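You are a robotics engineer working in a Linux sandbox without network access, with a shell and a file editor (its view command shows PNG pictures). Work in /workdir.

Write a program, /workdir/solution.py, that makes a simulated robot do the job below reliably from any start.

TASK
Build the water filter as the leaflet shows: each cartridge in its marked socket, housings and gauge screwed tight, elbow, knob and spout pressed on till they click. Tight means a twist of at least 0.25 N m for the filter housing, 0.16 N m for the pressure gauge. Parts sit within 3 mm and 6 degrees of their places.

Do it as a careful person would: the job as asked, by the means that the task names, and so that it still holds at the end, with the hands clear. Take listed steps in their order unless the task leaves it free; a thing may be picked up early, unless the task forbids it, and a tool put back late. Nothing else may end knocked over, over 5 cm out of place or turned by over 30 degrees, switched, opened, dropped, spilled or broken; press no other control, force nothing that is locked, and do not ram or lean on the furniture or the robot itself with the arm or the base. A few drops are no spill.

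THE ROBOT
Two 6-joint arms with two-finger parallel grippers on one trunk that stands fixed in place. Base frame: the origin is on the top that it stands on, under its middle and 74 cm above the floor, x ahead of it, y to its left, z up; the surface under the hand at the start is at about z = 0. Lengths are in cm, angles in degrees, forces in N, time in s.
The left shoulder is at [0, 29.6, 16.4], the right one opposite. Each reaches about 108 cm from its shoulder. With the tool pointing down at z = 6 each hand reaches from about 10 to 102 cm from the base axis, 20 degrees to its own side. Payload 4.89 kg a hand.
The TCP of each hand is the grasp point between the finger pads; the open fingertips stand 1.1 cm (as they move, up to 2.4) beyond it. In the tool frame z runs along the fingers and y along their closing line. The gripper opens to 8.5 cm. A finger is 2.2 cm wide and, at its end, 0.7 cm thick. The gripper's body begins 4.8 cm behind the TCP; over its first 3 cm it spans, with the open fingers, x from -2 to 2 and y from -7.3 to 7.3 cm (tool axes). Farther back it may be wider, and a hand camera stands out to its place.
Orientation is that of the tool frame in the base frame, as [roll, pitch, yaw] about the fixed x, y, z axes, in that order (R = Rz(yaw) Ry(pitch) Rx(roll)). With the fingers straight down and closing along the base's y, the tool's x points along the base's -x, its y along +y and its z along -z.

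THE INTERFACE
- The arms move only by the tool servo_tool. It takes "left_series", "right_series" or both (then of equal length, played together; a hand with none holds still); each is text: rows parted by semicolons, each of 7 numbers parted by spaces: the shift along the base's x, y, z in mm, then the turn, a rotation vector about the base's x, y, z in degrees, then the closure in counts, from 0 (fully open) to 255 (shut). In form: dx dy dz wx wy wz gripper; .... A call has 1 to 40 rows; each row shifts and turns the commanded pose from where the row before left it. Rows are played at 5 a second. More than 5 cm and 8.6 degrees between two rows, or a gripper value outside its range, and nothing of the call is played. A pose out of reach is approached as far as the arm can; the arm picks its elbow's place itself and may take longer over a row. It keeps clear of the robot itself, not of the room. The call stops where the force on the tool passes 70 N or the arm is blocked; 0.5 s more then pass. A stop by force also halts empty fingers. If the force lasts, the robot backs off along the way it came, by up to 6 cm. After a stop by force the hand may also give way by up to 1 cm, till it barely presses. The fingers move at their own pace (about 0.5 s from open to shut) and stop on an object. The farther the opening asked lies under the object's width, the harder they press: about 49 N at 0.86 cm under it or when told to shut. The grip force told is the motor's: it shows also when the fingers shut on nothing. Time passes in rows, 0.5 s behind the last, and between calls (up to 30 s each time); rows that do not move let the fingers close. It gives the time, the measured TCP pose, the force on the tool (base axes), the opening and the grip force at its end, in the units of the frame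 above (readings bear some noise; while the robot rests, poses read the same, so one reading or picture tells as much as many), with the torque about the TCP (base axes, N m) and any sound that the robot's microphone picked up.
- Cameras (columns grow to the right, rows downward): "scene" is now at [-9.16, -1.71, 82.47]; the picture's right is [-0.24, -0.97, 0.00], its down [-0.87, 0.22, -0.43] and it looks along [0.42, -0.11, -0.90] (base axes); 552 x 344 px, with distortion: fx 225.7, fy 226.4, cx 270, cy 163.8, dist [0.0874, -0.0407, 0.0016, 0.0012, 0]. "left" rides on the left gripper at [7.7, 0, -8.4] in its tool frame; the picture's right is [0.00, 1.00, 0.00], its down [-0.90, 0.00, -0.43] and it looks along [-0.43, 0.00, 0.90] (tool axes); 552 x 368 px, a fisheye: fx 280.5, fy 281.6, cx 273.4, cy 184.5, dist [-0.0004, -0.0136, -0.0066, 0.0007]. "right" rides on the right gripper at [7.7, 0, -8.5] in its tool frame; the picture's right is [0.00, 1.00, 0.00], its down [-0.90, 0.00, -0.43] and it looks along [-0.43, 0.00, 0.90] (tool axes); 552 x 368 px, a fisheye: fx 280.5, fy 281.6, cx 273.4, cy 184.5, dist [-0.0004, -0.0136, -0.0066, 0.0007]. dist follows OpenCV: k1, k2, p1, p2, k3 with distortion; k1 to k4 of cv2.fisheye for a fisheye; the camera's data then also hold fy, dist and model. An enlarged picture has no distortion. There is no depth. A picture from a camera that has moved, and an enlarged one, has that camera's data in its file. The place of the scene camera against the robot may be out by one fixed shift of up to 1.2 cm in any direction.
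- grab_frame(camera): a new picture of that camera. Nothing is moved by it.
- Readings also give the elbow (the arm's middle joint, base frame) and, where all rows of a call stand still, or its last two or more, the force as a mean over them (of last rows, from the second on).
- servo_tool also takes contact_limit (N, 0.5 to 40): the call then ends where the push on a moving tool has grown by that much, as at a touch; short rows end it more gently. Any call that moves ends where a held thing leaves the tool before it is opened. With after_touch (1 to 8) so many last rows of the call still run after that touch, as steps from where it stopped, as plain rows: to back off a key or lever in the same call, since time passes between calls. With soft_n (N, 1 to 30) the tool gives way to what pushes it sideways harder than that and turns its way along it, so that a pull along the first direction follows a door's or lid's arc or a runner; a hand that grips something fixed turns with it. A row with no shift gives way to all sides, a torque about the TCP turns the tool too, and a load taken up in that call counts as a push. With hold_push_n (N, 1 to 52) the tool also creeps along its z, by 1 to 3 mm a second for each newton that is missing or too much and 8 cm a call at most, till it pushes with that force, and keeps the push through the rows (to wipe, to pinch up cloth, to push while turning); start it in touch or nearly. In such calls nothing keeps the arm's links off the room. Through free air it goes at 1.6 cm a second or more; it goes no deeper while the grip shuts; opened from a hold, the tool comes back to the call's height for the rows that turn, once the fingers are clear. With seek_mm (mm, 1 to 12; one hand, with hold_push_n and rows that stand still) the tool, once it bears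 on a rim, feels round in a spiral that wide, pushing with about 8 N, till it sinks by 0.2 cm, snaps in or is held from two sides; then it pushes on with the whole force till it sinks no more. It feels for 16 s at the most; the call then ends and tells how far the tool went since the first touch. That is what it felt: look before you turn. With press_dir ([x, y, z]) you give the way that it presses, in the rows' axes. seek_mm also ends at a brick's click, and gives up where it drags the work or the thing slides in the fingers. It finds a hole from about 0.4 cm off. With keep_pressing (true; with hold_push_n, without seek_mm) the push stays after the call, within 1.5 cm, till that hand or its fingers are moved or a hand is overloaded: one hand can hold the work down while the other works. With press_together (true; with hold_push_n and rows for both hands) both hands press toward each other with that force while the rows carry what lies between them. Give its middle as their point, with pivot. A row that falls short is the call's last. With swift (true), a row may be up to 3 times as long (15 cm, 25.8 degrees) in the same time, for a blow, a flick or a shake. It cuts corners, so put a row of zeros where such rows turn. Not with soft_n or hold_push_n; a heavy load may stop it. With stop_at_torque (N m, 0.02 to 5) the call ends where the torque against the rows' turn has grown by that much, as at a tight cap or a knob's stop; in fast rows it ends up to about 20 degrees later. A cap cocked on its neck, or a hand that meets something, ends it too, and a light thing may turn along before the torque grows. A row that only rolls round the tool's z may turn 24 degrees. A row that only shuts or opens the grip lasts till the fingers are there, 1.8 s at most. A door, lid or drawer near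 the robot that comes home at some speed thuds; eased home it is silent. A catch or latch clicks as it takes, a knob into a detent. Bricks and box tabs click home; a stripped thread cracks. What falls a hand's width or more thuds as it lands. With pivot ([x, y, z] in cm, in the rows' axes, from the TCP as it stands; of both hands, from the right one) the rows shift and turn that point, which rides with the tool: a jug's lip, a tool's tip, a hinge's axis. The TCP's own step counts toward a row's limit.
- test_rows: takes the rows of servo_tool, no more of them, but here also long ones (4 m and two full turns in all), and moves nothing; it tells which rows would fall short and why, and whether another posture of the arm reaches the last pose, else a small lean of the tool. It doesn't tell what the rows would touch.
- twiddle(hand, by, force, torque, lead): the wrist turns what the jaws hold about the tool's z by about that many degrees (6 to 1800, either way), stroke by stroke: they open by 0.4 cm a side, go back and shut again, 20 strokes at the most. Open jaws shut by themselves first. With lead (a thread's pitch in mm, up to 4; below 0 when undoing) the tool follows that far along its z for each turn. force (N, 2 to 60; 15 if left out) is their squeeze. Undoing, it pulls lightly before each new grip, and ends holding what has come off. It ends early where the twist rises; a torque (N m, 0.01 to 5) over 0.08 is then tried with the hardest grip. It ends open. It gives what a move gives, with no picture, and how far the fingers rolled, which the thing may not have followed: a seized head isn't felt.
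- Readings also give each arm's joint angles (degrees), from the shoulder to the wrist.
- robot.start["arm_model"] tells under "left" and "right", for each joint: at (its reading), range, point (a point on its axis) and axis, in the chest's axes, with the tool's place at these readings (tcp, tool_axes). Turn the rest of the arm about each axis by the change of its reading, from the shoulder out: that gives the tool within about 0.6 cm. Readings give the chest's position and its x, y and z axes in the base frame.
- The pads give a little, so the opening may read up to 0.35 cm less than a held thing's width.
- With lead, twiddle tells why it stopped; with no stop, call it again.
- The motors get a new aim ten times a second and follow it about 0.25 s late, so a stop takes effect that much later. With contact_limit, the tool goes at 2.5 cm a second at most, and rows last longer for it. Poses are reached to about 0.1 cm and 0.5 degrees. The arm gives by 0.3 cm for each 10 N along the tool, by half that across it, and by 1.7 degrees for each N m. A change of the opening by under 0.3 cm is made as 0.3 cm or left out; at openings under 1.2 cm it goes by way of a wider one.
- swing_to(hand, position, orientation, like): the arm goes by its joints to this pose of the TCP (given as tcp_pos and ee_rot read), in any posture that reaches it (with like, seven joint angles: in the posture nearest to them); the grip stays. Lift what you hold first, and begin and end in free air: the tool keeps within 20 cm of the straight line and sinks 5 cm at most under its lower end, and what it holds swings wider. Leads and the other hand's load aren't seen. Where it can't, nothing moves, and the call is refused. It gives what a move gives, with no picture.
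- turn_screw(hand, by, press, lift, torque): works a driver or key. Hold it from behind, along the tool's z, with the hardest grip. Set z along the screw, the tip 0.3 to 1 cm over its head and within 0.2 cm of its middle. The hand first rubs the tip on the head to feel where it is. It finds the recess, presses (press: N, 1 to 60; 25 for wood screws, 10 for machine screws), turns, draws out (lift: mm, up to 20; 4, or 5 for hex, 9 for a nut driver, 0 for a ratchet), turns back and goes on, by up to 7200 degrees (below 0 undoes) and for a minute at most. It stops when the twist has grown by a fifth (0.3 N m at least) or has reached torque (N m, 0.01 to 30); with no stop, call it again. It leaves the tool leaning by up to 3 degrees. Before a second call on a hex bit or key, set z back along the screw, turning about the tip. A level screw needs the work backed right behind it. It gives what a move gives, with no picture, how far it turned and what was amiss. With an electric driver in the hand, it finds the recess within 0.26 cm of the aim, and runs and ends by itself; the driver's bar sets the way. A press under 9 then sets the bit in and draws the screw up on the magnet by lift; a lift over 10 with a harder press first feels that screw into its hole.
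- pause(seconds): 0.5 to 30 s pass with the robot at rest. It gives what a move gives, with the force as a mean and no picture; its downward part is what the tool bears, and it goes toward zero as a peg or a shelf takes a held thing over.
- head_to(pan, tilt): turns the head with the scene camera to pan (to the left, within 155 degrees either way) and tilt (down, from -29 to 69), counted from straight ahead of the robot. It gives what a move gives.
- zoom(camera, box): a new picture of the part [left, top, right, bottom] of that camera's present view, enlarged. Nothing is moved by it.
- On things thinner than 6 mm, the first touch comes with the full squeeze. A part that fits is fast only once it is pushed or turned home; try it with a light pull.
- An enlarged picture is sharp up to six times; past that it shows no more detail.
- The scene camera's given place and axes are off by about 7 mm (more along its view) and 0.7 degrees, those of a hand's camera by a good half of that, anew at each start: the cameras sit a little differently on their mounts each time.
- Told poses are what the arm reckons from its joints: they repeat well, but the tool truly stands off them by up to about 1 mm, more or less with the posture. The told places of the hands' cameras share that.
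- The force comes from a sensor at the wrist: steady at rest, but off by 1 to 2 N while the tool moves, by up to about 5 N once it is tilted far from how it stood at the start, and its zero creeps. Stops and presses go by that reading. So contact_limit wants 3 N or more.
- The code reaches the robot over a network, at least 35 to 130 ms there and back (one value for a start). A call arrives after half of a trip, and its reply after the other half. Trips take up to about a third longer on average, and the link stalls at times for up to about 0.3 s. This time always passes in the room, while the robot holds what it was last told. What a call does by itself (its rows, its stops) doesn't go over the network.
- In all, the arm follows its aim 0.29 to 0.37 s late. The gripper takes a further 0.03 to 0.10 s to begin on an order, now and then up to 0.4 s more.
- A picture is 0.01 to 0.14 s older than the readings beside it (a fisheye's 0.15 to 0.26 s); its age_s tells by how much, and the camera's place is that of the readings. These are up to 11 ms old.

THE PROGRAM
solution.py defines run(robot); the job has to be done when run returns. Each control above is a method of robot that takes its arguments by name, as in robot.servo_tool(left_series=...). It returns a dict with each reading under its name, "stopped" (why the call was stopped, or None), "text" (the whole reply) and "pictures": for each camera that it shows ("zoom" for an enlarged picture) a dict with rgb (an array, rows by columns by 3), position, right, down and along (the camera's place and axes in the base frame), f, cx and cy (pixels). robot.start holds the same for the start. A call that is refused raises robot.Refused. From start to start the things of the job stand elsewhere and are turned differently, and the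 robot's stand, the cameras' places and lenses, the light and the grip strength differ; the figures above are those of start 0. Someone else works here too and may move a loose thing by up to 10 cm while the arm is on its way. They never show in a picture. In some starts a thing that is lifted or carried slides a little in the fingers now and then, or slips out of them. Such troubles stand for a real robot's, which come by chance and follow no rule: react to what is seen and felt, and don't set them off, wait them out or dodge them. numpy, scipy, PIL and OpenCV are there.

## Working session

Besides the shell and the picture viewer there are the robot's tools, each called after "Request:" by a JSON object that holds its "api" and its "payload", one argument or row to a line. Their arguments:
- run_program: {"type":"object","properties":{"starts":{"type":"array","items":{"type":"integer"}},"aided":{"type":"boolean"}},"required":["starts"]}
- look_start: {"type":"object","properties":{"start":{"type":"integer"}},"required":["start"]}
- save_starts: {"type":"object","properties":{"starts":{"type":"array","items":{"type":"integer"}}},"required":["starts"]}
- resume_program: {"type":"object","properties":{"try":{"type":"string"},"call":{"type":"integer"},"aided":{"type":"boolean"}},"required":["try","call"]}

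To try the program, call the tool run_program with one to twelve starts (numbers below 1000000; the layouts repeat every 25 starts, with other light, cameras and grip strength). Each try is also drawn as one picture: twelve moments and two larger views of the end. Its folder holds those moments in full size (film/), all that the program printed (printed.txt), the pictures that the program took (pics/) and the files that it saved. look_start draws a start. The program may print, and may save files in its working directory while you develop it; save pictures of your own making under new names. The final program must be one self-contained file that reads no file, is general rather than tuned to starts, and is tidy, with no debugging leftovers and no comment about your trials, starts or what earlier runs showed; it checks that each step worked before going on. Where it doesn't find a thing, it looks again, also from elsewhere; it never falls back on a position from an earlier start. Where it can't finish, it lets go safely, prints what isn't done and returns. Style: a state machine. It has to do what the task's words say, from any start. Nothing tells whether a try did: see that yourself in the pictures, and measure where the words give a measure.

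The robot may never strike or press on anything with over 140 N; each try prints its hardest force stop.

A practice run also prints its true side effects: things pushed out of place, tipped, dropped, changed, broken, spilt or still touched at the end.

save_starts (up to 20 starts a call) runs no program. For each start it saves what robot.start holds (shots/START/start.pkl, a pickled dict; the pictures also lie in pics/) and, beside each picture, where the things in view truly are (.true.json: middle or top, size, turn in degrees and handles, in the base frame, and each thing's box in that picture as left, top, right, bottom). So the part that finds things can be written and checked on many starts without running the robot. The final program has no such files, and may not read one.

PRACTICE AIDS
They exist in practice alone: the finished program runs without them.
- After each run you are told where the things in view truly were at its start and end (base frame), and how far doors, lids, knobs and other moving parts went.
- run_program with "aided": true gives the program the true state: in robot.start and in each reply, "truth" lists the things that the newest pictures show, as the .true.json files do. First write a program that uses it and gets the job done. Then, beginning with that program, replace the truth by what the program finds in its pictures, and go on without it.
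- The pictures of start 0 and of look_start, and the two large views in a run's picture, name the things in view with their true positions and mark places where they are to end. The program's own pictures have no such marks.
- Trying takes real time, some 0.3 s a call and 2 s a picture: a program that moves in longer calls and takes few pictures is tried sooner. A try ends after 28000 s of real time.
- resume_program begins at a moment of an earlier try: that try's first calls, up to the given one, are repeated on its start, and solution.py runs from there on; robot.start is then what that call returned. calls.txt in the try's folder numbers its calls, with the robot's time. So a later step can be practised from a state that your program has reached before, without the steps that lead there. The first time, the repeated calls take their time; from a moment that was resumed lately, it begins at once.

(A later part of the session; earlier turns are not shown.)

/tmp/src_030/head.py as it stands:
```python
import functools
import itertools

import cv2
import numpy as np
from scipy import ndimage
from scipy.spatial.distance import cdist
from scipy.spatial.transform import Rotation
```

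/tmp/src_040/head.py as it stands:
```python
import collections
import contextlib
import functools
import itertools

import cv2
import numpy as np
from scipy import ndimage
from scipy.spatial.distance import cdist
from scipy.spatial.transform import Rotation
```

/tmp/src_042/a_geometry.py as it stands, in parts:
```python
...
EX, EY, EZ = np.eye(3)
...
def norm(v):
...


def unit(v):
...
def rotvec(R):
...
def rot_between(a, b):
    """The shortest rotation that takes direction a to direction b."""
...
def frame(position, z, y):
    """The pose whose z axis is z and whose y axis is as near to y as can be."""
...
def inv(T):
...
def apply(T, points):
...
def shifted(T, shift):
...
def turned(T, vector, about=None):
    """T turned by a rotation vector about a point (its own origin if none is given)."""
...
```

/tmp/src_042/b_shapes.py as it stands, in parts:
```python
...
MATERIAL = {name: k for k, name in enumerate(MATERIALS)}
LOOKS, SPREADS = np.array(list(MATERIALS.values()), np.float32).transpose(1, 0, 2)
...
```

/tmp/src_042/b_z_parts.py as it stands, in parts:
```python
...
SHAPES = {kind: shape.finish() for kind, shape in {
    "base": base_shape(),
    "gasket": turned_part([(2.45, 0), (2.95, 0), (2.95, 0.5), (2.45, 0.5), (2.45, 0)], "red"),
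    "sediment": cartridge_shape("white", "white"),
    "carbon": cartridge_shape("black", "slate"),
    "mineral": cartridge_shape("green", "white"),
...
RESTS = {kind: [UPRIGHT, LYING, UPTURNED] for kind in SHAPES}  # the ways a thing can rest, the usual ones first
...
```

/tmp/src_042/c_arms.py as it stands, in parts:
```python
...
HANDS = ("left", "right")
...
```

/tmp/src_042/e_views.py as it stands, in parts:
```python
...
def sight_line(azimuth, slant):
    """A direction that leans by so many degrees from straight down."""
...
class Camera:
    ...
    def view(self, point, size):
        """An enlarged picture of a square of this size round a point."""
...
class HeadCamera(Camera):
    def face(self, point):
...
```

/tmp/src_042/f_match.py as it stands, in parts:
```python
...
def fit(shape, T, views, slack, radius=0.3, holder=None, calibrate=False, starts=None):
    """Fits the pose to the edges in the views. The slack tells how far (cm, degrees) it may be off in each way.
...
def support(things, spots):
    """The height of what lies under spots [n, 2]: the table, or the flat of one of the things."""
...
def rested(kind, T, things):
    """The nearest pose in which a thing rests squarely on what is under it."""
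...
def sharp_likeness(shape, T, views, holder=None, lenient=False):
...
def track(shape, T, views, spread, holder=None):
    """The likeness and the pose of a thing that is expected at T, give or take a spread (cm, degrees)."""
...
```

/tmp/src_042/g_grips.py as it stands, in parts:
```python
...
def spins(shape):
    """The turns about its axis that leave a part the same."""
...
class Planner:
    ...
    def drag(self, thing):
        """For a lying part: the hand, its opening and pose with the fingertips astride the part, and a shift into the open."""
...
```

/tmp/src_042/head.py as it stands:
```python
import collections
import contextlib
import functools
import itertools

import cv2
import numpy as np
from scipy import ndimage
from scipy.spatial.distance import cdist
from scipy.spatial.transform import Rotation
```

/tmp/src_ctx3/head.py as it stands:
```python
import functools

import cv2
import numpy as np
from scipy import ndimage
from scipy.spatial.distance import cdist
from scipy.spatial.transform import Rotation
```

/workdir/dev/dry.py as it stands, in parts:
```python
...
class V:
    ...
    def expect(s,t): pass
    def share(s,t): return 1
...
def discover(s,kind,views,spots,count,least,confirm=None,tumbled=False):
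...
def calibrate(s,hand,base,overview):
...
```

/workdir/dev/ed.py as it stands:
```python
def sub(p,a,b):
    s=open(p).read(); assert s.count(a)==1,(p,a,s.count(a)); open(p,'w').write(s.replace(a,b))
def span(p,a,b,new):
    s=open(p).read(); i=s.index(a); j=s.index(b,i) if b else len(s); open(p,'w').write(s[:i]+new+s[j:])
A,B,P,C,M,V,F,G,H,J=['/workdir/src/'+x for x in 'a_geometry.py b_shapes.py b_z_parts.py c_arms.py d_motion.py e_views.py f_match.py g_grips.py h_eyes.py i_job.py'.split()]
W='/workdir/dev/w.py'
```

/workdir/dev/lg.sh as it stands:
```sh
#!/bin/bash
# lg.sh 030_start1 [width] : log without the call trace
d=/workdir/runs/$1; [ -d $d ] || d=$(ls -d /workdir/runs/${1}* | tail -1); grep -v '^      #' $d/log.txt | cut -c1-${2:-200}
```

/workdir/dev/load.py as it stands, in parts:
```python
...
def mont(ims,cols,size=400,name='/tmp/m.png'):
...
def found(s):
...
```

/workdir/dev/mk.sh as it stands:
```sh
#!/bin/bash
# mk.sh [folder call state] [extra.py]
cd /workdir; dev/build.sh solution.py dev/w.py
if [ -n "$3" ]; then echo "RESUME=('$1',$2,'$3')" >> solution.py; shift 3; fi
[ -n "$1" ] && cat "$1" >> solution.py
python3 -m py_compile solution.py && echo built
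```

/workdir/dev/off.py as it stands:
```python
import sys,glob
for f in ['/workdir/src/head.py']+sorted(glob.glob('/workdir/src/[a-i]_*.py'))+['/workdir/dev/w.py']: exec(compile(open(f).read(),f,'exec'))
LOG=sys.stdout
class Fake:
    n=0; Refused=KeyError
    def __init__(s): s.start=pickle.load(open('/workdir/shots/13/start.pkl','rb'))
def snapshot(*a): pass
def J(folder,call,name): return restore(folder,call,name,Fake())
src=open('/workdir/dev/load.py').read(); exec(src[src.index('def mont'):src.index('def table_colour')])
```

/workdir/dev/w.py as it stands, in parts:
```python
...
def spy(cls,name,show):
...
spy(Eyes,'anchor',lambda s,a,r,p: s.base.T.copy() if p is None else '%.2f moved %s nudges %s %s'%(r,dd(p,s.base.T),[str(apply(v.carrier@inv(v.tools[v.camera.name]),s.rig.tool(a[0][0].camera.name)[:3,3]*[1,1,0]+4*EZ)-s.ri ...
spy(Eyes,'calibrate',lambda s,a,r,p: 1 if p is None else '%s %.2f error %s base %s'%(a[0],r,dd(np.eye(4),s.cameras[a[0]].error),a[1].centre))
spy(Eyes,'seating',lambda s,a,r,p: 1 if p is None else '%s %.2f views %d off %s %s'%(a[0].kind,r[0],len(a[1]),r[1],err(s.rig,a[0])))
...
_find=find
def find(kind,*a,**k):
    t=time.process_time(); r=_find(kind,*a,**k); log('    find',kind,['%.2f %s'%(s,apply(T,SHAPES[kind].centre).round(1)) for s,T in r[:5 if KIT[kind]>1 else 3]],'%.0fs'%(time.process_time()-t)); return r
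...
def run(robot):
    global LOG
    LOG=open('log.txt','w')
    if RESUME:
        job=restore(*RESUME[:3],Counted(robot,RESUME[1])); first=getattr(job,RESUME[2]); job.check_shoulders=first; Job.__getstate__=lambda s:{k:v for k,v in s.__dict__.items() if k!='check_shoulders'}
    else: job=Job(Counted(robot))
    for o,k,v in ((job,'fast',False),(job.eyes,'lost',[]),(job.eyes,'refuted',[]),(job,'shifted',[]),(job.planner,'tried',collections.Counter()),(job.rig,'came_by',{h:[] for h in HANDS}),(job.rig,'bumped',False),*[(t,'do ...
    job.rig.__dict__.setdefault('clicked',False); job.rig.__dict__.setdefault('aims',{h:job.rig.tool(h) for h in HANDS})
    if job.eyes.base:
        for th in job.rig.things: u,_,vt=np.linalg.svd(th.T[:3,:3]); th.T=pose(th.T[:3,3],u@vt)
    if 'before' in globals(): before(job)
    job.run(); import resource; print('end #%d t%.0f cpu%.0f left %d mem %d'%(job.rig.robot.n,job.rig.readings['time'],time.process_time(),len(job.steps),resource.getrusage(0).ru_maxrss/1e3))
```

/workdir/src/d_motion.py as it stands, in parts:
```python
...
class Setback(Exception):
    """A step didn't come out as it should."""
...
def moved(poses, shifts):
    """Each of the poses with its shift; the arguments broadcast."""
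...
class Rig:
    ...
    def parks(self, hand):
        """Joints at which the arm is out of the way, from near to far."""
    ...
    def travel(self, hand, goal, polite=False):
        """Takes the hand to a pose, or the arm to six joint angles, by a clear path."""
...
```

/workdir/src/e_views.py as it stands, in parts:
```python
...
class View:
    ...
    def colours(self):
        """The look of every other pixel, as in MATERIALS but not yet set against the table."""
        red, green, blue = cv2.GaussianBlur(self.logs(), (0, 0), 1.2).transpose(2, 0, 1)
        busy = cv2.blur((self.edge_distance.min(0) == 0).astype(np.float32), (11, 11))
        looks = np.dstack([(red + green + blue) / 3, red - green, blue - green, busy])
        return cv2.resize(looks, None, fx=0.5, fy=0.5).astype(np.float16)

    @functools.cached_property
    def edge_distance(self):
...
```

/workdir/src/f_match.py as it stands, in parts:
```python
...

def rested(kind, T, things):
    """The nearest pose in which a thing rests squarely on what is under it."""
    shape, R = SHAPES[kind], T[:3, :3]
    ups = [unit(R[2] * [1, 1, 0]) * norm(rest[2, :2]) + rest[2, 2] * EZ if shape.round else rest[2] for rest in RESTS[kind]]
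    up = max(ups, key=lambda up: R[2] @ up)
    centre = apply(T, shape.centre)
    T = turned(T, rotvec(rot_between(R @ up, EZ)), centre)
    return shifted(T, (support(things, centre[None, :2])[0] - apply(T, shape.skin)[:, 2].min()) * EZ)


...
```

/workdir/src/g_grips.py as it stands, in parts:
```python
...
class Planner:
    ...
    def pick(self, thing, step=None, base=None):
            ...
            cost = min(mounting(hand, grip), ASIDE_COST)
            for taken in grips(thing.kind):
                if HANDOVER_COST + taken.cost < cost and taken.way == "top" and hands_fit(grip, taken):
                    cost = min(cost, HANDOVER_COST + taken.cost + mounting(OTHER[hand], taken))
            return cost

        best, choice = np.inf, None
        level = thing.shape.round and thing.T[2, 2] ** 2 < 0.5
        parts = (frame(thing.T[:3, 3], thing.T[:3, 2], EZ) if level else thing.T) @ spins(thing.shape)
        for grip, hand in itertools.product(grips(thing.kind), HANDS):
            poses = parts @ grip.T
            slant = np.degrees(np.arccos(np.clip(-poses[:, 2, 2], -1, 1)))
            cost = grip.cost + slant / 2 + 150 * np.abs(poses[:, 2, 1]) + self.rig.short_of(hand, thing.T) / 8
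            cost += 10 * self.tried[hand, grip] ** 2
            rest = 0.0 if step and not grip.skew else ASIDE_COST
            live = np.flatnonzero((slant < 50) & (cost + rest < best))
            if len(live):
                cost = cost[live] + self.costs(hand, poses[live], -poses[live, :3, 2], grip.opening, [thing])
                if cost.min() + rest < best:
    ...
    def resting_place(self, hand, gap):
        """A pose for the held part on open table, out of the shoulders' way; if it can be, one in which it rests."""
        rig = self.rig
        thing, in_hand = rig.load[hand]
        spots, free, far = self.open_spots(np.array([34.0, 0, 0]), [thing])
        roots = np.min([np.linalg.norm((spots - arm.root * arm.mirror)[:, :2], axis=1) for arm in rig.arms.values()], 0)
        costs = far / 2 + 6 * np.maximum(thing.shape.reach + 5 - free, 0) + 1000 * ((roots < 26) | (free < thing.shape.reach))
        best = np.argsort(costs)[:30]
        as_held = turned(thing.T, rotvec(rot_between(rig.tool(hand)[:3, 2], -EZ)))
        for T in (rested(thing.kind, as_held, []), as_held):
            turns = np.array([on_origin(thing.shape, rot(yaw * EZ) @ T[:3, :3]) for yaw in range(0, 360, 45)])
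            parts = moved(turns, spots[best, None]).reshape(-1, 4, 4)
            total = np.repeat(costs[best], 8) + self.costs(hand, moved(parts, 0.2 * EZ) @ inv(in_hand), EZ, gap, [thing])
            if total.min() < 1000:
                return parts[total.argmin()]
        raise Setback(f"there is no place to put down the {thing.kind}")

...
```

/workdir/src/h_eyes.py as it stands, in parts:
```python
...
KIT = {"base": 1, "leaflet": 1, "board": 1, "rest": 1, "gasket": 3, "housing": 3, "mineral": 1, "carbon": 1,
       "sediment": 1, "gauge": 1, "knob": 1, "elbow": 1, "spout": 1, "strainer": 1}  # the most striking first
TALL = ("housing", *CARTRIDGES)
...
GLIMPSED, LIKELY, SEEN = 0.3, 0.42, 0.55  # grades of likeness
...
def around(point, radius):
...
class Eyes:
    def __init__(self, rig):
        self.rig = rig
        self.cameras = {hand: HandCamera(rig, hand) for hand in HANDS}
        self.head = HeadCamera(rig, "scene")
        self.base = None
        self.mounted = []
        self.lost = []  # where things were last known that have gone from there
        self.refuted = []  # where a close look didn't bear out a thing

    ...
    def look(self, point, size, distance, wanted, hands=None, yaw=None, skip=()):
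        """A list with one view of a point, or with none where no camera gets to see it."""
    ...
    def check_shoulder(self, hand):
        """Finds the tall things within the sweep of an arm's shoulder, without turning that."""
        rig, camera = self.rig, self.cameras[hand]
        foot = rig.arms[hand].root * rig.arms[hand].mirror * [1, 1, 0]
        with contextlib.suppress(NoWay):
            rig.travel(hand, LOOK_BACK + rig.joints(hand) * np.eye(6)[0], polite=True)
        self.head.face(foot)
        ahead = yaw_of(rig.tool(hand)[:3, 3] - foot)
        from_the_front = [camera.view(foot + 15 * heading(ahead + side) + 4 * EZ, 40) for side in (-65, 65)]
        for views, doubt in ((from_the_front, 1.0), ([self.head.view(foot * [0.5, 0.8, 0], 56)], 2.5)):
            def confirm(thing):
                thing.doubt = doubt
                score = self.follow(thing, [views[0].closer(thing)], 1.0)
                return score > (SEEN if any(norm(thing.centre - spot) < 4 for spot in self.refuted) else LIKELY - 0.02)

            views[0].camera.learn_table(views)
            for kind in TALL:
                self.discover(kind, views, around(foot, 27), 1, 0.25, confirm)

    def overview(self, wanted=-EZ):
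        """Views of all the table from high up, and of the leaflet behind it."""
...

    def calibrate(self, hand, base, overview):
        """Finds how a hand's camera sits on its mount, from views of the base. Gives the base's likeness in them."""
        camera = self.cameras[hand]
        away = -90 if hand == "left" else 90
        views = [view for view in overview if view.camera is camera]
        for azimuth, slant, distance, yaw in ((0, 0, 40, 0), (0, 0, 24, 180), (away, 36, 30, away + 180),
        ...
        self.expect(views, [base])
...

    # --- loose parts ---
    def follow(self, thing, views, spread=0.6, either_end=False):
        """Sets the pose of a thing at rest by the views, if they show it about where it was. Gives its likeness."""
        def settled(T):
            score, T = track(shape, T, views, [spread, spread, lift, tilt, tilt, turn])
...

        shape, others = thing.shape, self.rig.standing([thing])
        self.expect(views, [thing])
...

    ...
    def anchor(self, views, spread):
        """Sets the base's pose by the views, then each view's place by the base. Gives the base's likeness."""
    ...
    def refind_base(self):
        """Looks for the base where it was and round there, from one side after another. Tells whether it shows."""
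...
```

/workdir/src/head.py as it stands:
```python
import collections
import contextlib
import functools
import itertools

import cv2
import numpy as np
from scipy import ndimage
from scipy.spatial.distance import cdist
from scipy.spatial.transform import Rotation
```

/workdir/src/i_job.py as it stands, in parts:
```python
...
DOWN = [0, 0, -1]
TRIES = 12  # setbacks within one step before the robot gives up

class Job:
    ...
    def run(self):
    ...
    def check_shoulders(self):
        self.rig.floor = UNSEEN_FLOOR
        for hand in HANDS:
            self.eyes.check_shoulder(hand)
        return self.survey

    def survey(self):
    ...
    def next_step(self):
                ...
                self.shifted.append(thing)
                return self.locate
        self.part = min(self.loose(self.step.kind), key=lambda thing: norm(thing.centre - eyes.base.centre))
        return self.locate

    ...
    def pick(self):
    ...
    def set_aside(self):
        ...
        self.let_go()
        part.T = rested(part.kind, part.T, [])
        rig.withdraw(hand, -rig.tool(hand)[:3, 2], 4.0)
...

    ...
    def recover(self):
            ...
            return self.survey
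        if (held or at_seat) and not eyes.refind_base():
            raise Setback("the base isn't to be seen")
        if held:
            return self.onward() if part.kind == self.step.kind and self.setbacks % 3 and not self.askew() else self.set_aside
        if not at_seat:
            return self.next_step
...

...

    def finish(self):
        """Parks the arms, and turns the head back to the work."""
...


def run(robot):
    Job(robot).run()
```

View /tmp/m.png

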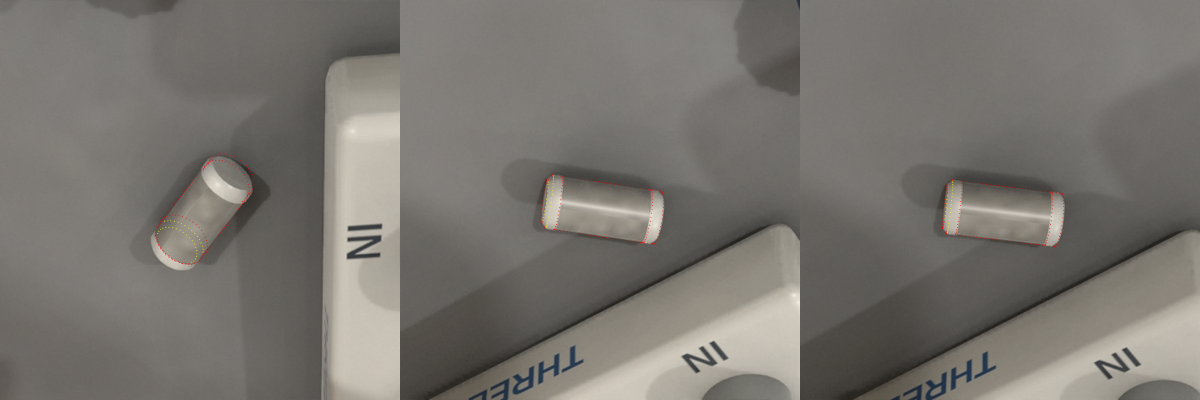

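```bash
cd /workdir; s(){ dev/lg.sh $1 160 | grep -v "find " | grep -B$3 -A$4 -E "$2" | cut -c1-150; echo; }; s 043_start161 "go into its seat" 8 6; s 043_start154 "isn't where" 6 8; s 043_start155 "isn't where" 4 5; s 043_start157 "no proper|has slid" 6 6;  grep -E '^ +#(104[0-4]) ' runs/043_start157/log.txt | cut -c1-130
```

```text
    anchor #435 0.67 moved [ 0.02 -0.25  0.  ] [ 0.  -0.  -0.2] nudges ['[-0.02  0.07 -0.04]', '[ 0.06 -0.08 -0.04]'] 
    weigh_up #437 0.78 views 2 in-hand change [-0.01  0.03 -0.11] [ 0.3 -0.6 -0. ] foot [33.51  2.12 15.62] 
    anchor #443 0.64 moved [0.   0.04 0.  ] [ 0.  -0.   0.1] nudges ['[-0.01  0.1   0.01]', '[ 0.01 -0.03 -0.05]'] 
    weigh_up #445 0.73 views 2 in-hand change [-0.01  0.    0.02] [0.  0.2 0. ] foot [33.57  1.93  5.42] 
INSERT #447 t904 cpu146 housing
    push #449 9 N foot 4.42 (entered 4.42 home 3.47) click False
    push #450 9 N foot 4.42 (entered 4.42 home 3.47) click False
    push #451 9 N foot 4.42 (entered 4.42 home 3.47) click False
  !! Setback("the housing doesn't go into its seat") [('insert', 2263)]
RECOVER #451 t914 cpu146 housing
INSPECT #459 t928 cpu147 housing
    lift_off #465 high 0.74
SCREW #465 t949 cpu147 housing
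    tighten #508 True
INSPECT #510 t1038 cpu148 housing

LOCATE #458 t960 cpu143 housing
    follow #460 housing 0.55 views 1 at [ 37.37 -31.36   2.94] moved [-0.08 -0.07  0.03] [-0.   0.2  0.3] 
    follow #462 housing 0.61 views 2 at [ 37.4  -31.31   2.99] moved [0.04 0.05 0.06] [ 0.  -0.1 -0. ] 
PICK #462 t965 cpu144 housing
    pick #462 right side lean 0 on True
    follow #466 housing 0.02 views 1 at [ 37.4  -31.31   2.99] moved [0. 0. 0.] [0. 0. 0.] 
  !! Setback("the housing isn't where it was") [('pick', 2076)]
RECOVER #466 t978 cpu146 housing
    forget #469 housing [ 37.4  -31.31   2.99] 
    follow #476 sediment 0.23 views 1 at [20.95 42.62  5.21] moved [0. 0. 0.] [0. 0. 0.] 
    follow #477 sediment 0.25 views 1 at [14.51 58.96  6.1 ] moved [0. 0. 0.] [0. 0. 0.] 
    follow #478 sediment 0.22 views 1 at [23.05 41.52  4.69] moved [0. 0. 0.] [0. 0. 0.] 
    follow #479 sediment 0.28 views 1 at [16.32 67.    3.87] moved [0. 0. 0.] [0. 0. 0.] 
    follow #480 carbon 0.21 views 1 at [14.4  35.95  5.67] moved [0. 0. 0.] [0. 0. 0.] 
    follow #487 sediment 0.28 views 1 at [ -8.47 -62.37   4.91] moved [0. 0. 0.] [0. 0. 0.] 

NEXT_STEP #309 t688 cpu132 sediment
    pick #309 right top lean 0 on False
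LOCATE #309 t688 cpu132 sediment
    follow #311 sediment 0.30 views 1 at [ -6.56 -55.83   4.38] moved [0. 0. 0.] [0. 0. 0.] 
  !! Setback("the sediment isn't where it was") [('locate', 2060)]
RECOVER #311 t694 cpu133 sediment
    forget #311 sediment [ -6.56 -55.83   4.38] 
    follow #318 sediment 0.26 views 1 at [ 5.6  68.04  4.96] moved [0. 0. 0.] [0. 0. 0.] 
    follow #319 sediment 0.26 views 1 at [ 8.1  63.3   4.67] moved [0. 0. 0.] [0. 0. 0.] 
    follow #320 sediment 0.24 views 1 at [-11.48  42.16   5.54] moved [0. 0. 0.] [0. 0. 0.] 
--
    lift_off #1155 high 0.02
TICK_OFF #1155 t2280 cpu248 knob
NEXT_STEP #1156 t2282 cpu248 spout
LOCATE #1156 t2282 cpu248 spout
  !! Setback("the spout isn't where it was") [('locate', 2060)]
RECOVER #1161 t2297 cpu248 spout
    forget #1161 spout [ 35.12 -33.55   0.89] 
NEXT_STEP #1161 t2297 cpu248 spout
SEARCH #1161 t2297 cpu248 spout
    follow #1165 spout 0.67 views 1 at [ 36.09 -34.01   1.67] moved [ 1.38 -0.83 -0.37] [5.6 1.9 2.5] 

    pick #630 right side lean 0 on True
    follow #634 housing 0.69 views 1 at [ 56.45 -27.86   2.91] moved [-0.   -0.04 -0.  ] [0.1 0.1 0. ] 
    follow #634 housing 0.78 views 3 at [ 56.45 -27.84   2.92] moved [-0.    0.03  0.  ] [-0.  -0.  -0.1] 
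PASS_OVER #640 t1377 cpu181 housing
    meeting #640 lean 0 at [ 44.   -27.78  14.22]
    weigh_up #645 0.71 views 2 in-hand change [-7.92  0.11  7.19] [   0.9 -126.6    4.9] foot [ 44.   -17.08  14.73] 
  !! Setback('the housing has slid in the right hand') [('pass_over', 2160), ('weigh_up', 2127)]
RECOVER #645 t1391 cpu184 housing
SET_ASIDE #647 t1395 cpu185 housing
NEXT_STEP #652 t1412 cpu185 housing
LOCATE #652 t1412 cpu185 housing
    follow #654 housing 0.51 views 1 at [ 43.29 -23.22   5.36] moved [-0.67  0.7   0.01] [-0.5  0.1 -0. ] 
    follow #656 housing 0.58 views 2 at [ 43.5  -23.91   5.36] moved [ 0.2  -0.63 10.7 ] [ 11.5 179.3  -0.9] 
--
LOCATE #1033 t2137 cpu224 spout
    follow #1035 spout 0.61 views 1 at [ 25.35 -21.84   1.78] moved [0.02 0.4  0.58] [-1.8  1.7 -5.9] 
PICK #1035 t2141 cpu225 spout
    pick #1035 left side lean 0 on True
    follow #1040 spout 0.55 views 1 at [ 25.29 -21.65   1.79] moved [-0.04 -0.15 -0.05] [ 0.  -0.6  3.6] 
    follow #1040 spout 0.64 views 2 at [ 25.22 -21.63   1.79] moved [-0.08  0.07  0.  ] [-0.1  0.  -0.5] 
  !! Setback('the left hand has no proper hold on the spout') [('pick', 2077), ('grasp', 2142)]
RECOVER #1044 t2169 cpu227 spout
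    forget #1047 spout [ 25.22 -21.63   1.79] 
NEXT_STEP #1047 t2174 cpu227 spout
SEARCH #1047 t2174 cpu227 spout
    follow #1052 spout 0.60 views 1 at [ 25.46 -21.65   1.79] moved [-0.74  0.98 -1.26] [-3.8 -9.  -7. ] 
NEXT_STEP #1052 t2193 cpu229 spout

      #1041 l n4 [21.57, -22.38, 7.55] [-176.6, -4.4, 163.4] F [1.7, 0.2, 0.1] T [-0.04, 0.23, 0.0] g 3.4 0.1 
      #1042 l n7 contac=4 [21.26, -22.41, 5.05] [-176.6, -4.3, 163.4] F [0.7, 0.8, 0.6] T [-0.12, 0.09, 0.01] g 3.4 0.1 
      #1043 l n10 contac=3.5 [21.21, -22.5, 4.1] [-176.6, -4.3, 163.4] F [0.9, 0.8, 0.6] T [-0.13, 0.12, 0.02] g 3.4 0.1 
      #1044 l n1 [21.22, -22.55, 4.29] [-176.5, -4.2, 163.4] F [0.6, 0.4, 5.5] T [-0.13, 0.17, 0.0] g 0.83 0.8 
```

```bash
cd /workdir; export OMP_NUM_THREADS=1 OPENBLAS_NUM_THREADS=1; cp -r src /tmp/src_043; cat > /tmp/e.py <<'E'
exec(open('/workdir/dev/ed.py').read())
# glare
sub(V,'''        looks = np.dstack([(red + green + blue) / 3, red - green, blue - green, busy])
''','''        looks = np.dstack([(red + green + blue) / 3, red - green, blue - green, busy])
        glare = np.clip((looks[..., :1] - 5.52) / 0.08, 0, 1)  # what is burnt out has lost its hue, and counts as white
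        looks[..., 1:3] += glare * ((self.camera.table + LOOKS[MATERIAL["white"]])[1:3] - looks[..., 1:3])
''')
# rests
span(F,'def rested(kind, T, things):','def find(kind','''def rests(kind, T, things):
    """The poses near T in which a thing rests squarely on what is under it, the nearest first."""
    shape, R = SHAPES[kind], T[:3, :3]
    ups = [unit(R[2] * [1, 1, 0]) * norm(rest[2, :2]) + rest[2, 2] * EZ if shape.round else rest[2] for rest in RESTS[kind]]
    ups.sort(key=lambda up: -R[2] @ up)
    centre = apply(T, shape.centre)
    poses = [turned(T, rotvec(rot_between(R @ up, EZ)), centre) for up in ups if up is ups[0] or R[2] @ up > 0.5]
    return [shifted(T, (support(things, centre[None, :2])[0] - apply(T, shape.skin)[:, 2].min()) * EZ) for T in poses]


''')
sub(G,'rested(thing.kind, as_held, [])','rests(thing.kind, as_held, [])[0]')
sub(J,'rested(part.kind, part.T, [])','rests(part.kind, part.T, [])[0]')
span(H,'        def settled(T):','        shape, others = thing.shape','''        def laid(flat, T):
            """Fits a pose of rest, from where the first view would show it in the place of T."""
            ray, drop = apply(T, shape.centre) - views[0].T[:3, 3], apply(flat, shape.centre) - apply(T, shape.centre)
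            flat = rests(thing.kind, shifted(flat, drop[2] / ray[2] * ray), others)[0]
            flat = fit(shape, flat, views, [1, 1, 0.03, 0.5, 0.5, 9], 0.3)
            return sharp_likeness(shape, flat, views), flat

        def settled(T):
            score, T = track(shape, T, views, [spread, spread, lift, tilt, tilt, turn])
            flat_score, flat = max((laid(flat, T) for flat in rests(thing.kind, T, others)), key=lambda found: found[0])
            if apply(T, shape.skin)[:, 2].min() < -0.5:  # sunk into the table
                return flat_score, flat
            return max(score, flat_score), flat if flat_score > (0.92 if astride else 0.75) * score else T

''')
sub(G,'''        parts = (frame(thing.T[:3, 3], thing.T[:3, 2], EZ) if level else thing.T) @ spins(thing.shape)
''','''        parts = (frame(thing.T[:3, 3], thing.T[:3, 2], EZ) if level else thing.T) @ spins(thing.shape)
        parts = moved(parts, max(-apply(thing.T, thing.shape.skin)[:, 2].min(), 0) * EZ)  # it can't lie lower than the table
''')
# calibration
sub(J,'''        for hand in HANDS:
            if eyes.calibrate(hand, base, views) < GLIMPSED:
                raise Setback(f"the {hand} camera doesn't make out the base")
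''','''        if not eyes.calibrate(base, views):
            raise Setback("neither hand's camera makes out the base")
''')
sub(J,'''                return self.locate
        self.part = min(self.loose''','''                return self.locate
        eyes.calibrate(eyes.base)
        self.part = min(self.loose''')
sub(H,'''        self.base = None
''','''        self.uncalibrated = list(HANDS)
        self.base = None
''')
span(H,'    def calibrate(self, hand, base, overview):','    # --- loose parts ---','''    def calibrate(self, base, overview=()):
        """Calibrates those of the hands' cameras that still need it and get to see the base. Tells whether any is done."""
        self.uncalibrated = [hand for hand in self.uncalibrated if not self.fit_mount(hand, base, overview)]
        return len(self.uncalibrated) < len(HANDS)

    def fit_mount(self, hand, base, overview):
        """Finds how a hand's camera sits on its mount, from views of the base. Tells whether that came off."""
        camera = self.cameras[hand]
        away = -90 if hand == "left" else 90
        views = [view for view in overview if view.camera is camera]
        for azimuth, slant, distance, yaw in ((0, 0, 40, 0), (0, 0, 24, 180), (away, 36, 30, away + 180),
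                                              (away + 120, 36, 30, away + 300), (away - 120, 36, 30, away + 60)):
            views += self.look(base.centre, 30, distance, sight_line(azimuth, slant), (hand,), yaw, [base])
        self.expect(views, [base])
        views = [view for view in views if view.share(base) > 0.4]
        tracked = [(view, *track(base.shape, base.T, [view], [1.2, 1.2, 0.8, 1, 1, 2])) for view in views]
        tracked = [(view, T) for view, score, T in tracked if score > GLIMPSED]
        if len(tracked) < 3:
            return False
        views, starts = map(list, zip(*tracked))
        T = fit(base.shape, base.T, views, [9, 9, 0.02, 0.05, 0.05, 9], 0.2, calibrate=True, starts=starts)
        if sharp_likeness(base.shape, T, views) < GLIMPSED:
            camera.error = np.eye(4)
            return False
        base.T = T
        return True

''')
sub(W,"spy(Eyes,'calibrate',","spy(Eyes,'fit_mount',")
sub(W,"(job.eyes,'refuted',[]),","(job.eyes,'refuted',[]),(job.eyes,'uncalibrated',[] if job.eyes.base else list(HANDS)),")
# shoulders
sub(H,'''            for kind in TALL:
                self.discover(kind, views, around(foot, 27), 1, 0.25, confirm)
''','''            for kind in TALL:
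                if [thing.kind for thing in self.mounted].count(kind) < KIT[kind]:
                    self.discover(kind, views, around(foot, 27), 1, 0.25, confirm)
''')
# recovery
sub(J,'TRIES = 12','TRIES = 20')
sub(J,'''        if (held or at_seat) and not eyes.refind_base():
            raise Setback("the base isn't to be seen")
''','''        if (held or at_seat) and not eyes.refind_base():
            self.park()
            if not eyes.refind_base():
                raise Setback("the base isn't to be seen")
''')
span(J,'    def finish(self):','def run(robot):','''    def park(self):
        for hand in sorted(HANDS, key=lambda hand: self.rig.joints(hand)[0]):
            for joints in self.rig.parks(hand):
                with contextlib.suppress(NoWay):
                    self.rig.travel(hand, joints, polite=True)
                    break

    def finish(self):
        """Parks the arms, and turns the head back to the work."""
        self.park()
        if self.eyes.base:
            self.eyes.head.face(self.eyes.base.centre)
        return None


''')
E
python3 /tmp/e.py && dev/mk.sh; grep -n "rested\|calibrate" src/*.py dev/dry.py | cut -c1-170; cat > /tmp/a.py <<'E'
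exec(open('/workdir/dev/off.py').read())
job=J('043_start164',195,'failed'); rig=job.rig; base=job.eyes.base
for v in job.recent:
    v.expect([t for t in rig.things if t is not base]); print(v.call,v.share(base),sharp_likeness(base.shape,base.T,[v]),sharp_likeness(base.shape,base.T,[v],lenient=True))
print(job.eyes.anchor(job.recent[-1:],0.3))
for c,n in ((780,'pick'),(799,'pick'),(835,'pick'),(905,'pick')):
    job=J('043_start152',c,n); p=job.part; print(p.centre,p.T[2,2]); job.eyes.follow(p,job.side_views,0.6); print('   ',p.T[2,2]); job.planner.pick(p,job.step,job.eyes.base)
E
python3 /tmp/a.py
```

```text
built
src/f_match.py:107:def fit(shape, T, views, slack, radius=0.3, holder=None, calibrate=False, starts=None):
src/f_match.py:110:    With calibrate, the error of the views' camera is fitted too; starts are each view's own first poses."""
src/f_match.py:112:    slack = np.concatenate([slack, [0.5] * 6 if calibrate else [1e-6] * 6])
src/f_match.py:118:                                   *difference(np.eye(4), camera.error if calibrate else np.eye(4))])
src/f_match.py:132:            if calibrate:
src/h_eyes.py:33:        self.uncalibrated = list(HANDS)
src/h_eyes.py:150:    def calibrate(self, base, overview=()):
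src/h_eyes.py:152:        self.uncalibrated = [hand for hand in self.uncalibrated if not self.fit_mount(hand, base, overview)]
src/h_eyes.py:153:        return len(self.uncalibrated) < len(HANDS)
src/h_eyes.py:170:        T = fit(base.shape, base.T, views, [9, 9, 0.02, 0.05, 0.05, 9], 0.2, calibrate=True, starts=starts)
src/i_job.py:57:        if not eyes.calibrate(base, views):
src/i_job.py:101:        eyes.calibrate(eyes.base)
dev/dry.py:65:def calibrate(s,hand,base,overview):
dev/dry.py:69:Eyes.calibrate=calibrate
191 0.7268041237113402 0.5859681958798489 0.6234038370259609
192 0.15721649484536082 0.2528841726155255 0.2955780170878583
195 0.42396907216494845 0.32006831340112474 0.42752009378719197
    anchor #0 0.32 moved [0.   0.03 0.  ] [-0.  0.  0.] nudges ['[-0.   -0.   -0.01]'] 
0.323318134179159
[16.95 -8.84  0.45] 0.8741832416026472
    follow #0 strainer 0.23 views 1 at [16.95 -8.84  0.45] moved [0. 0. 0.] [0. 0. 0.] 
    0.8741832416026472
    pick #0 left top lean 0 on True
[16.79 -8.85  0.5 ] 0.0003625498301090195
    follow #0 strainer 0.68 views 1 at [16.79 -8.85  0.5 ] moved [ 0. -0. -0.] [ 0. -0.  0.] 
    0.000377236332914923
    pick #0 None
[17.   -9.02  0.48] -3.835903466689781e-05
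    follow #0 strainer 0.69 views 1 at [17.   -9.02  0.48] moved [0. 0. 0.] [ 0.   0.  -0.1] 
    -8.160792812580583e-05
    pick #0 None
[ 26.34 -34.99  -1.45] -0.03985052646638986
    follow #0 strainer 0.69 views 1 at [ 27.49 -34.3    0.56] moved [1.14 0.7  1.97] [-1.3  1.5  0.5] 
    -0.005535693451436062
    pick #0 left side lean 0 on True
```

```bash
cd /workdir; export OMP_NUM_THREADS=1 OPENBLAS_NUM_THREADS=1; grep -E '^ +#(82[1-7]|83[7-9]|84[0-2]) ' runs/043_start152/log.txt | cut -c1-150; cat > /tmp/a.py <<'E'
exec(open('/workdir/dev/off.py').read())
job=J('043_start152',820,'pick'); p=job.part; b=job.eyes.base
print(inv(b.T)@p.T, b.shape.boxes[0], b.distance(apply(p.T,p.shape.skin)).min())
r=job.planner.drag(p); print(r[0],r[1],inv(b.T)@r[2],b.T[:3,:3].T@r[3])
E
python3 /tmp/a.py; grep -n "def fingertip" -A28 src/c_arms.py
```

```text
      #821 r n1 [13.0, -8.89, 14.81] [179.8, 21.7, 179.9] F [1.4, 0.5, 0.6] T [-0.07, 0.21, -0.04] g 0.84 0.1 
      #822 r n13 [17.88, -13.86, 15.06] [167.4, -19.7, 142.1] F [0.6, -1.8, 2.3] T [0.1, 0.06, -0.03] g 0.84 0.0 
      #823 r n24 contac=5.0 [16.42, -9.52, 4.09] [167.5, -19.6, 142.1] F [1.6, -2.1, 1.7] T [0.2, 0.19, 0.02] g 0.84 0.1 
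      #824 r n16 contac=3 [16.3, -9.27, 3.43] [167.4, -19.6, 142.1] F [0.5, -1.7, 2.0] T [0.15, 0.06, -0.01] g 0.88 0.9 ['stopped in row 10 (right han
      #825 r n15 contac=15 [21.01, -13.25, 3.4] [167.4, -19.6, 142.1] F [0.6, -1.7, 1.4] T [0.13, 0.09, -0.01] g 0.84 0.2 
      #826 r n5 [21.29, -14.02, 5.26] [167.4, -19.6, 142.1] F [0.7, -1.5, 1.0] T [0.15, 0.08, 0.0] g 0.84 0.0 
      #827 r n8 [22.72, -18.09, 15.33] [167.4, -19.6, 142.1] F [1.0, -1.7, 1.0] T [0.17, 0.14, -0.03] g 0.84 0.0 
      #837 r n17 [18.11, -14.03, 15.08] [167.9, -20.0, 143.4] F [1.4, -2.1, 1.6] T [0.18, 0.18, 0.03] g 0.84 0.0 
      #838 r n25 contac=5.0 [16.62, -9.49, 4.1] [167.9, -19.9, 143.5] F [1.4, -2.3, 1.5] T [0.24, 0.18, 0.01] g 0.84 0.0 
      #839 r n16 contac=3 [16.53, -9.3, 3.63] [167.8, -19.9, 143.5] F [1.5, -2.4, 1.9] T [0.25, 0.19, 0.0] g 0.84 0.1 ['stopped in row 7 (right hand):
      #840 r n15 contac=15 [22.22, -11.42, 3.6] [167.8, -20.0, 143.5] F [1.1, -1.9, 1.0] T [0.2, 0.18, -0.02] g 0.84 0.0 
      #841 r n5 [22.58, -12.15, 5.47] [167.8, -19.9, 143.5] F [1.4, -2.3, 1.2] T [0.23, 0.2, 0.0] g 0.84 0.2 
      #842 r n7 [23.97, -15.9, 14.7] [167.8, -19.9, 143.5] F [1.2, -1.7, 0.9] T [0.17, 0.16, 0.02] g 0.84 0.0 
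[[  0.57   0.41   0.71 -11.12]
 [  0.58   0.41  -0.7   -8.55]
 [ -0.58   0.81  -0.     0.55]
 [  0.     0.     0.     1.  ]] (array([[1.  , 0.  , 0.  , 0.  ],
       [0.  , 1.  , 0.  , 0.  ],
       [0.  , 0.  , 1.  , 1.45],
       [0.  , 0.  , 0.  , 1.  ]]), array([13.47,  6.97,  1.45]), 1) 1.3478470739597972
right 0.84 [[ -0.7    0.71  -0.1  -10.84]
 [  0.63   0.67   0.38  -9.64]
 [  0.34   0.2   -0.92   3.17]
 [  0.     0.     0.     1.  ]] [ 4.27 -4.21 -0.  ]
131:def fingertip(gap):
132-    """How far the fingertips stand beyond the TCP."""
133-    return min(2.42, np.sqrt(32.66 - (gap / 2 - 0.5) ** 2) - 3.22)
134-
135-
136-@functools.lru_cache(maxsize=None)
137-def hand_balls(gap):
138-    """The gripper at an opening as balls (x, y, z, radius) in the tool frame."""
139-    tip, half = fingertip(gap), gap / 2
140-    knuckle = np.array([half + 2.55, tip - 5.1])
141-    driver = np.array([np.interp(gap, [0, 3.5, 8.5], [5.6, 6.2, 6.3]), np.interp(gap, [0, 3.5, 8.5], [-6.4, -7.3, -8.9])])
142-    pad = [(0, 0), (0.7, 0)] + [(y, z) for z in (0.6, 1.2, 2.0, 2.8, 3.7) for y in (0, 1.35)]
143-    finger = [(x, half + y, tip - z, 0) for x in (-1.1, -0.4, 0.4, 1.1) for y, z in pad]
144-    for a, b, width in (([half + 0.9, tip - 3.9], knuckle, 0.75), (knuckle, driver, 0.75),
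145-                        ([half + 0.8, tip - 4.1], [1.3, -7.9], 1.35)):
146-        finger += [(x, y, z, 0.7) for y, z in np.linspace(a, b, 5) for x in (-width, 0, width)]
147-    finger = np.array(finger)
148-    body = [(x, y, -6.1, 1.3) for x in (-0.7, 0.7) for y in (-1.5, 0, 1.5)]
149-    body += [(0, y, z, 2.4) for y in (-2.5, 0, 2.5) for z in (-8.0, -10)]
150-    body += [(0, 0, z, 4.0) for z in (-12.5, -14.5, -16.5)]
151-    body += [(x, 0, z, 2.0) for x in (-4.2, 4.8, 7.3, 8.7) for z in (-9.6, -11)]
152-    return np.vstack([finger, finger * [1, -1, 1, 1], body])
153-
154-
155-@functools.lru_cache(maxsize=None)
156-def hand_shape(gap):
157-    """The gripper at an opening as boxes that hide what is behind them."""
158-    tip, shape = fingertip(gap), Shape().box([0, 0, -8.5], [2.1, 6.6, 3.4], "black")
159-    for side in (1, -1):
```

```bash
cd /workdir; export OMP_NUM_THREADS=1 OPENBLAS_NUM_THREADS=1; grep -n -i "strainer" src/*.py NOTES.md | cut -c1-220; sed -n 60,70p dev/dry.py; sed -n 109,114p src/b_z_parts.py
```

```text
src/b_z_parts.py:76:    "strainer": turned_part([(0, 0), (0.6, 0), (0.6, 0.25, "grey"), (0.6, 2.3, "white"), (0.6, 2.5), (0.5, 2.6), (0, 2.6)], "white"),
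src/b_z_parts.py:105:        "strainer": (0, 2.6), "elbow": (0, 3.0), "gauge": (0, 3.0), "knob": (0, 2.8), "spout": (2.25, 9.88)}  # x and z
src/g_grips.py:28:    Step("strainer", PORT_IN, 4.5, 4.2, 3.0, "press"),
src/g_grips.py:40:    "strainer": {"top": (1.2, 2.2, 0.5), "side": (1.2, 0.0, 0.3), "ends": (2.6, 1.3, 0.3)},
src/h_eyes.py:7:       "sediment": 1, "gauge": 1, "knob": 1, "elbow": 1, "spout": 1, "strainer": 1}  # the most striking first
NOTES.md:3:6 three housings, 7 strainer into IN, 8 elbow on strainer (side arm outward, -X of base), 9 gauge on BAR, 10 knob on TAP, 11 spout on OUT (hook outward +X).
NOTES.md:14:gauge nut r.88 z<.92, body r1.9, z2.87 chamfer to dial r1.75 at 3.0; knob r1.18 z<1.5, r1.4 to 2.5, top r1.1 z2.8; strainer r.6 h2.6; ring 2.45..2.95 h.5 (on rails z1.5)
NOTES.md:24:cartridge touch foot 3.98, home 3.0 needs 20-40N (no click). housing touch foot 4.27, pitch ~.3, after 630deg foot 3.8 (free torque .05). strainer home foot 3.0 (20N). gauge touch 4.39 -> 4.05. knob touch 4.8
Eyes.seating=lambda s,*a,**k:(0.8,np.zeros(3))
def discover(s,kind,views,spots,count,least,confirm=None,tumbled=False):
    new=[t for t in s.rig.robot.true if t.kind==kind and t not in s.rig.things and np.linalg.norm(spots-t.centre[:2],axis=1).min()<1][:count]
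    s.rig.things+=new; [confirm(t) for t in new if confirm]; return [(0.8,t) for t in new]
Eyes.refind_base=lambda s: True; Eyes.discover=discover; Eyes.take_stock=lambda s,v: None
def calibrate(s,hand,base,overview):
    away=-90 if hand=='left' else 90; n=sum(len(s.look(base.centre,30,d,sight_line(az,sl),(hand,),yaw,[base])) for az,sl,d,yaw in ((0,0,40,0),(0,0,24,180),(away,36,30,away+180),(away+120,36,30,away+300),(away-120,36,30,away+60)))
    if n<4: s.rig.robot.say('calib',hand,n)
    return 0.8
Eyes.calibrate=calibrate
_g=Job.grasp
RESTS = {kind: [UPRIGHT, LYING, UPTURNED] for kind in SHAPES}  # the ways a thing can rest, the usual ones first
RESTS.update(gasket=[UPRIGHT], elbow=[rot([-90, 0, 0]) @ rot([0, 0, 6.5]), LYING @ rot([0, 0, -6.5]), UPRIGHT, UPTURNED],
             gauge=[UPRIGHT, rot([50, 0, 0]), LYING, UPTURNED], knob=[UPRIGHT, rot([82, 0, 0]), LYING, UPTURNED],
             spout=[rot([94.3, 0, 0]) @ rot([0, 0, -3]), rot([-94.3, 0, 0]) @ rot([0, 0, 3])])
USUAL_RESTS = {"housing": 2}
FACING = {"leaflet": range(-120, -59, 4)}  # the leaflet stands behind the work and faces the robot
```

```bash
cd /workdir; export OMP_NUM_THREADS=1 OPENBLAS_NUM_THREADS=1; cat > /tmp/a.py <<'E'
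exec(open('/workdir/dev/off.py').read())
vs=[]
for c,n in ((780,'pick'),(799,'pick'),(878,'pass_over'),(894,'carry'),(755,'pick'),(924,'pass_over')):
    job=J('043_start152',c,n)
    v=job.recent[-1] if n!='carry' else job.recent[-2]
    h=v.rgb.shape[0]; k=h//5
    vs.append(np.ascontiguousarray(v.rgb[k:h-k,k:h-k]))
mont(vs,3)
E
python3 /tmp/a.py
```

```text
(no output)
```

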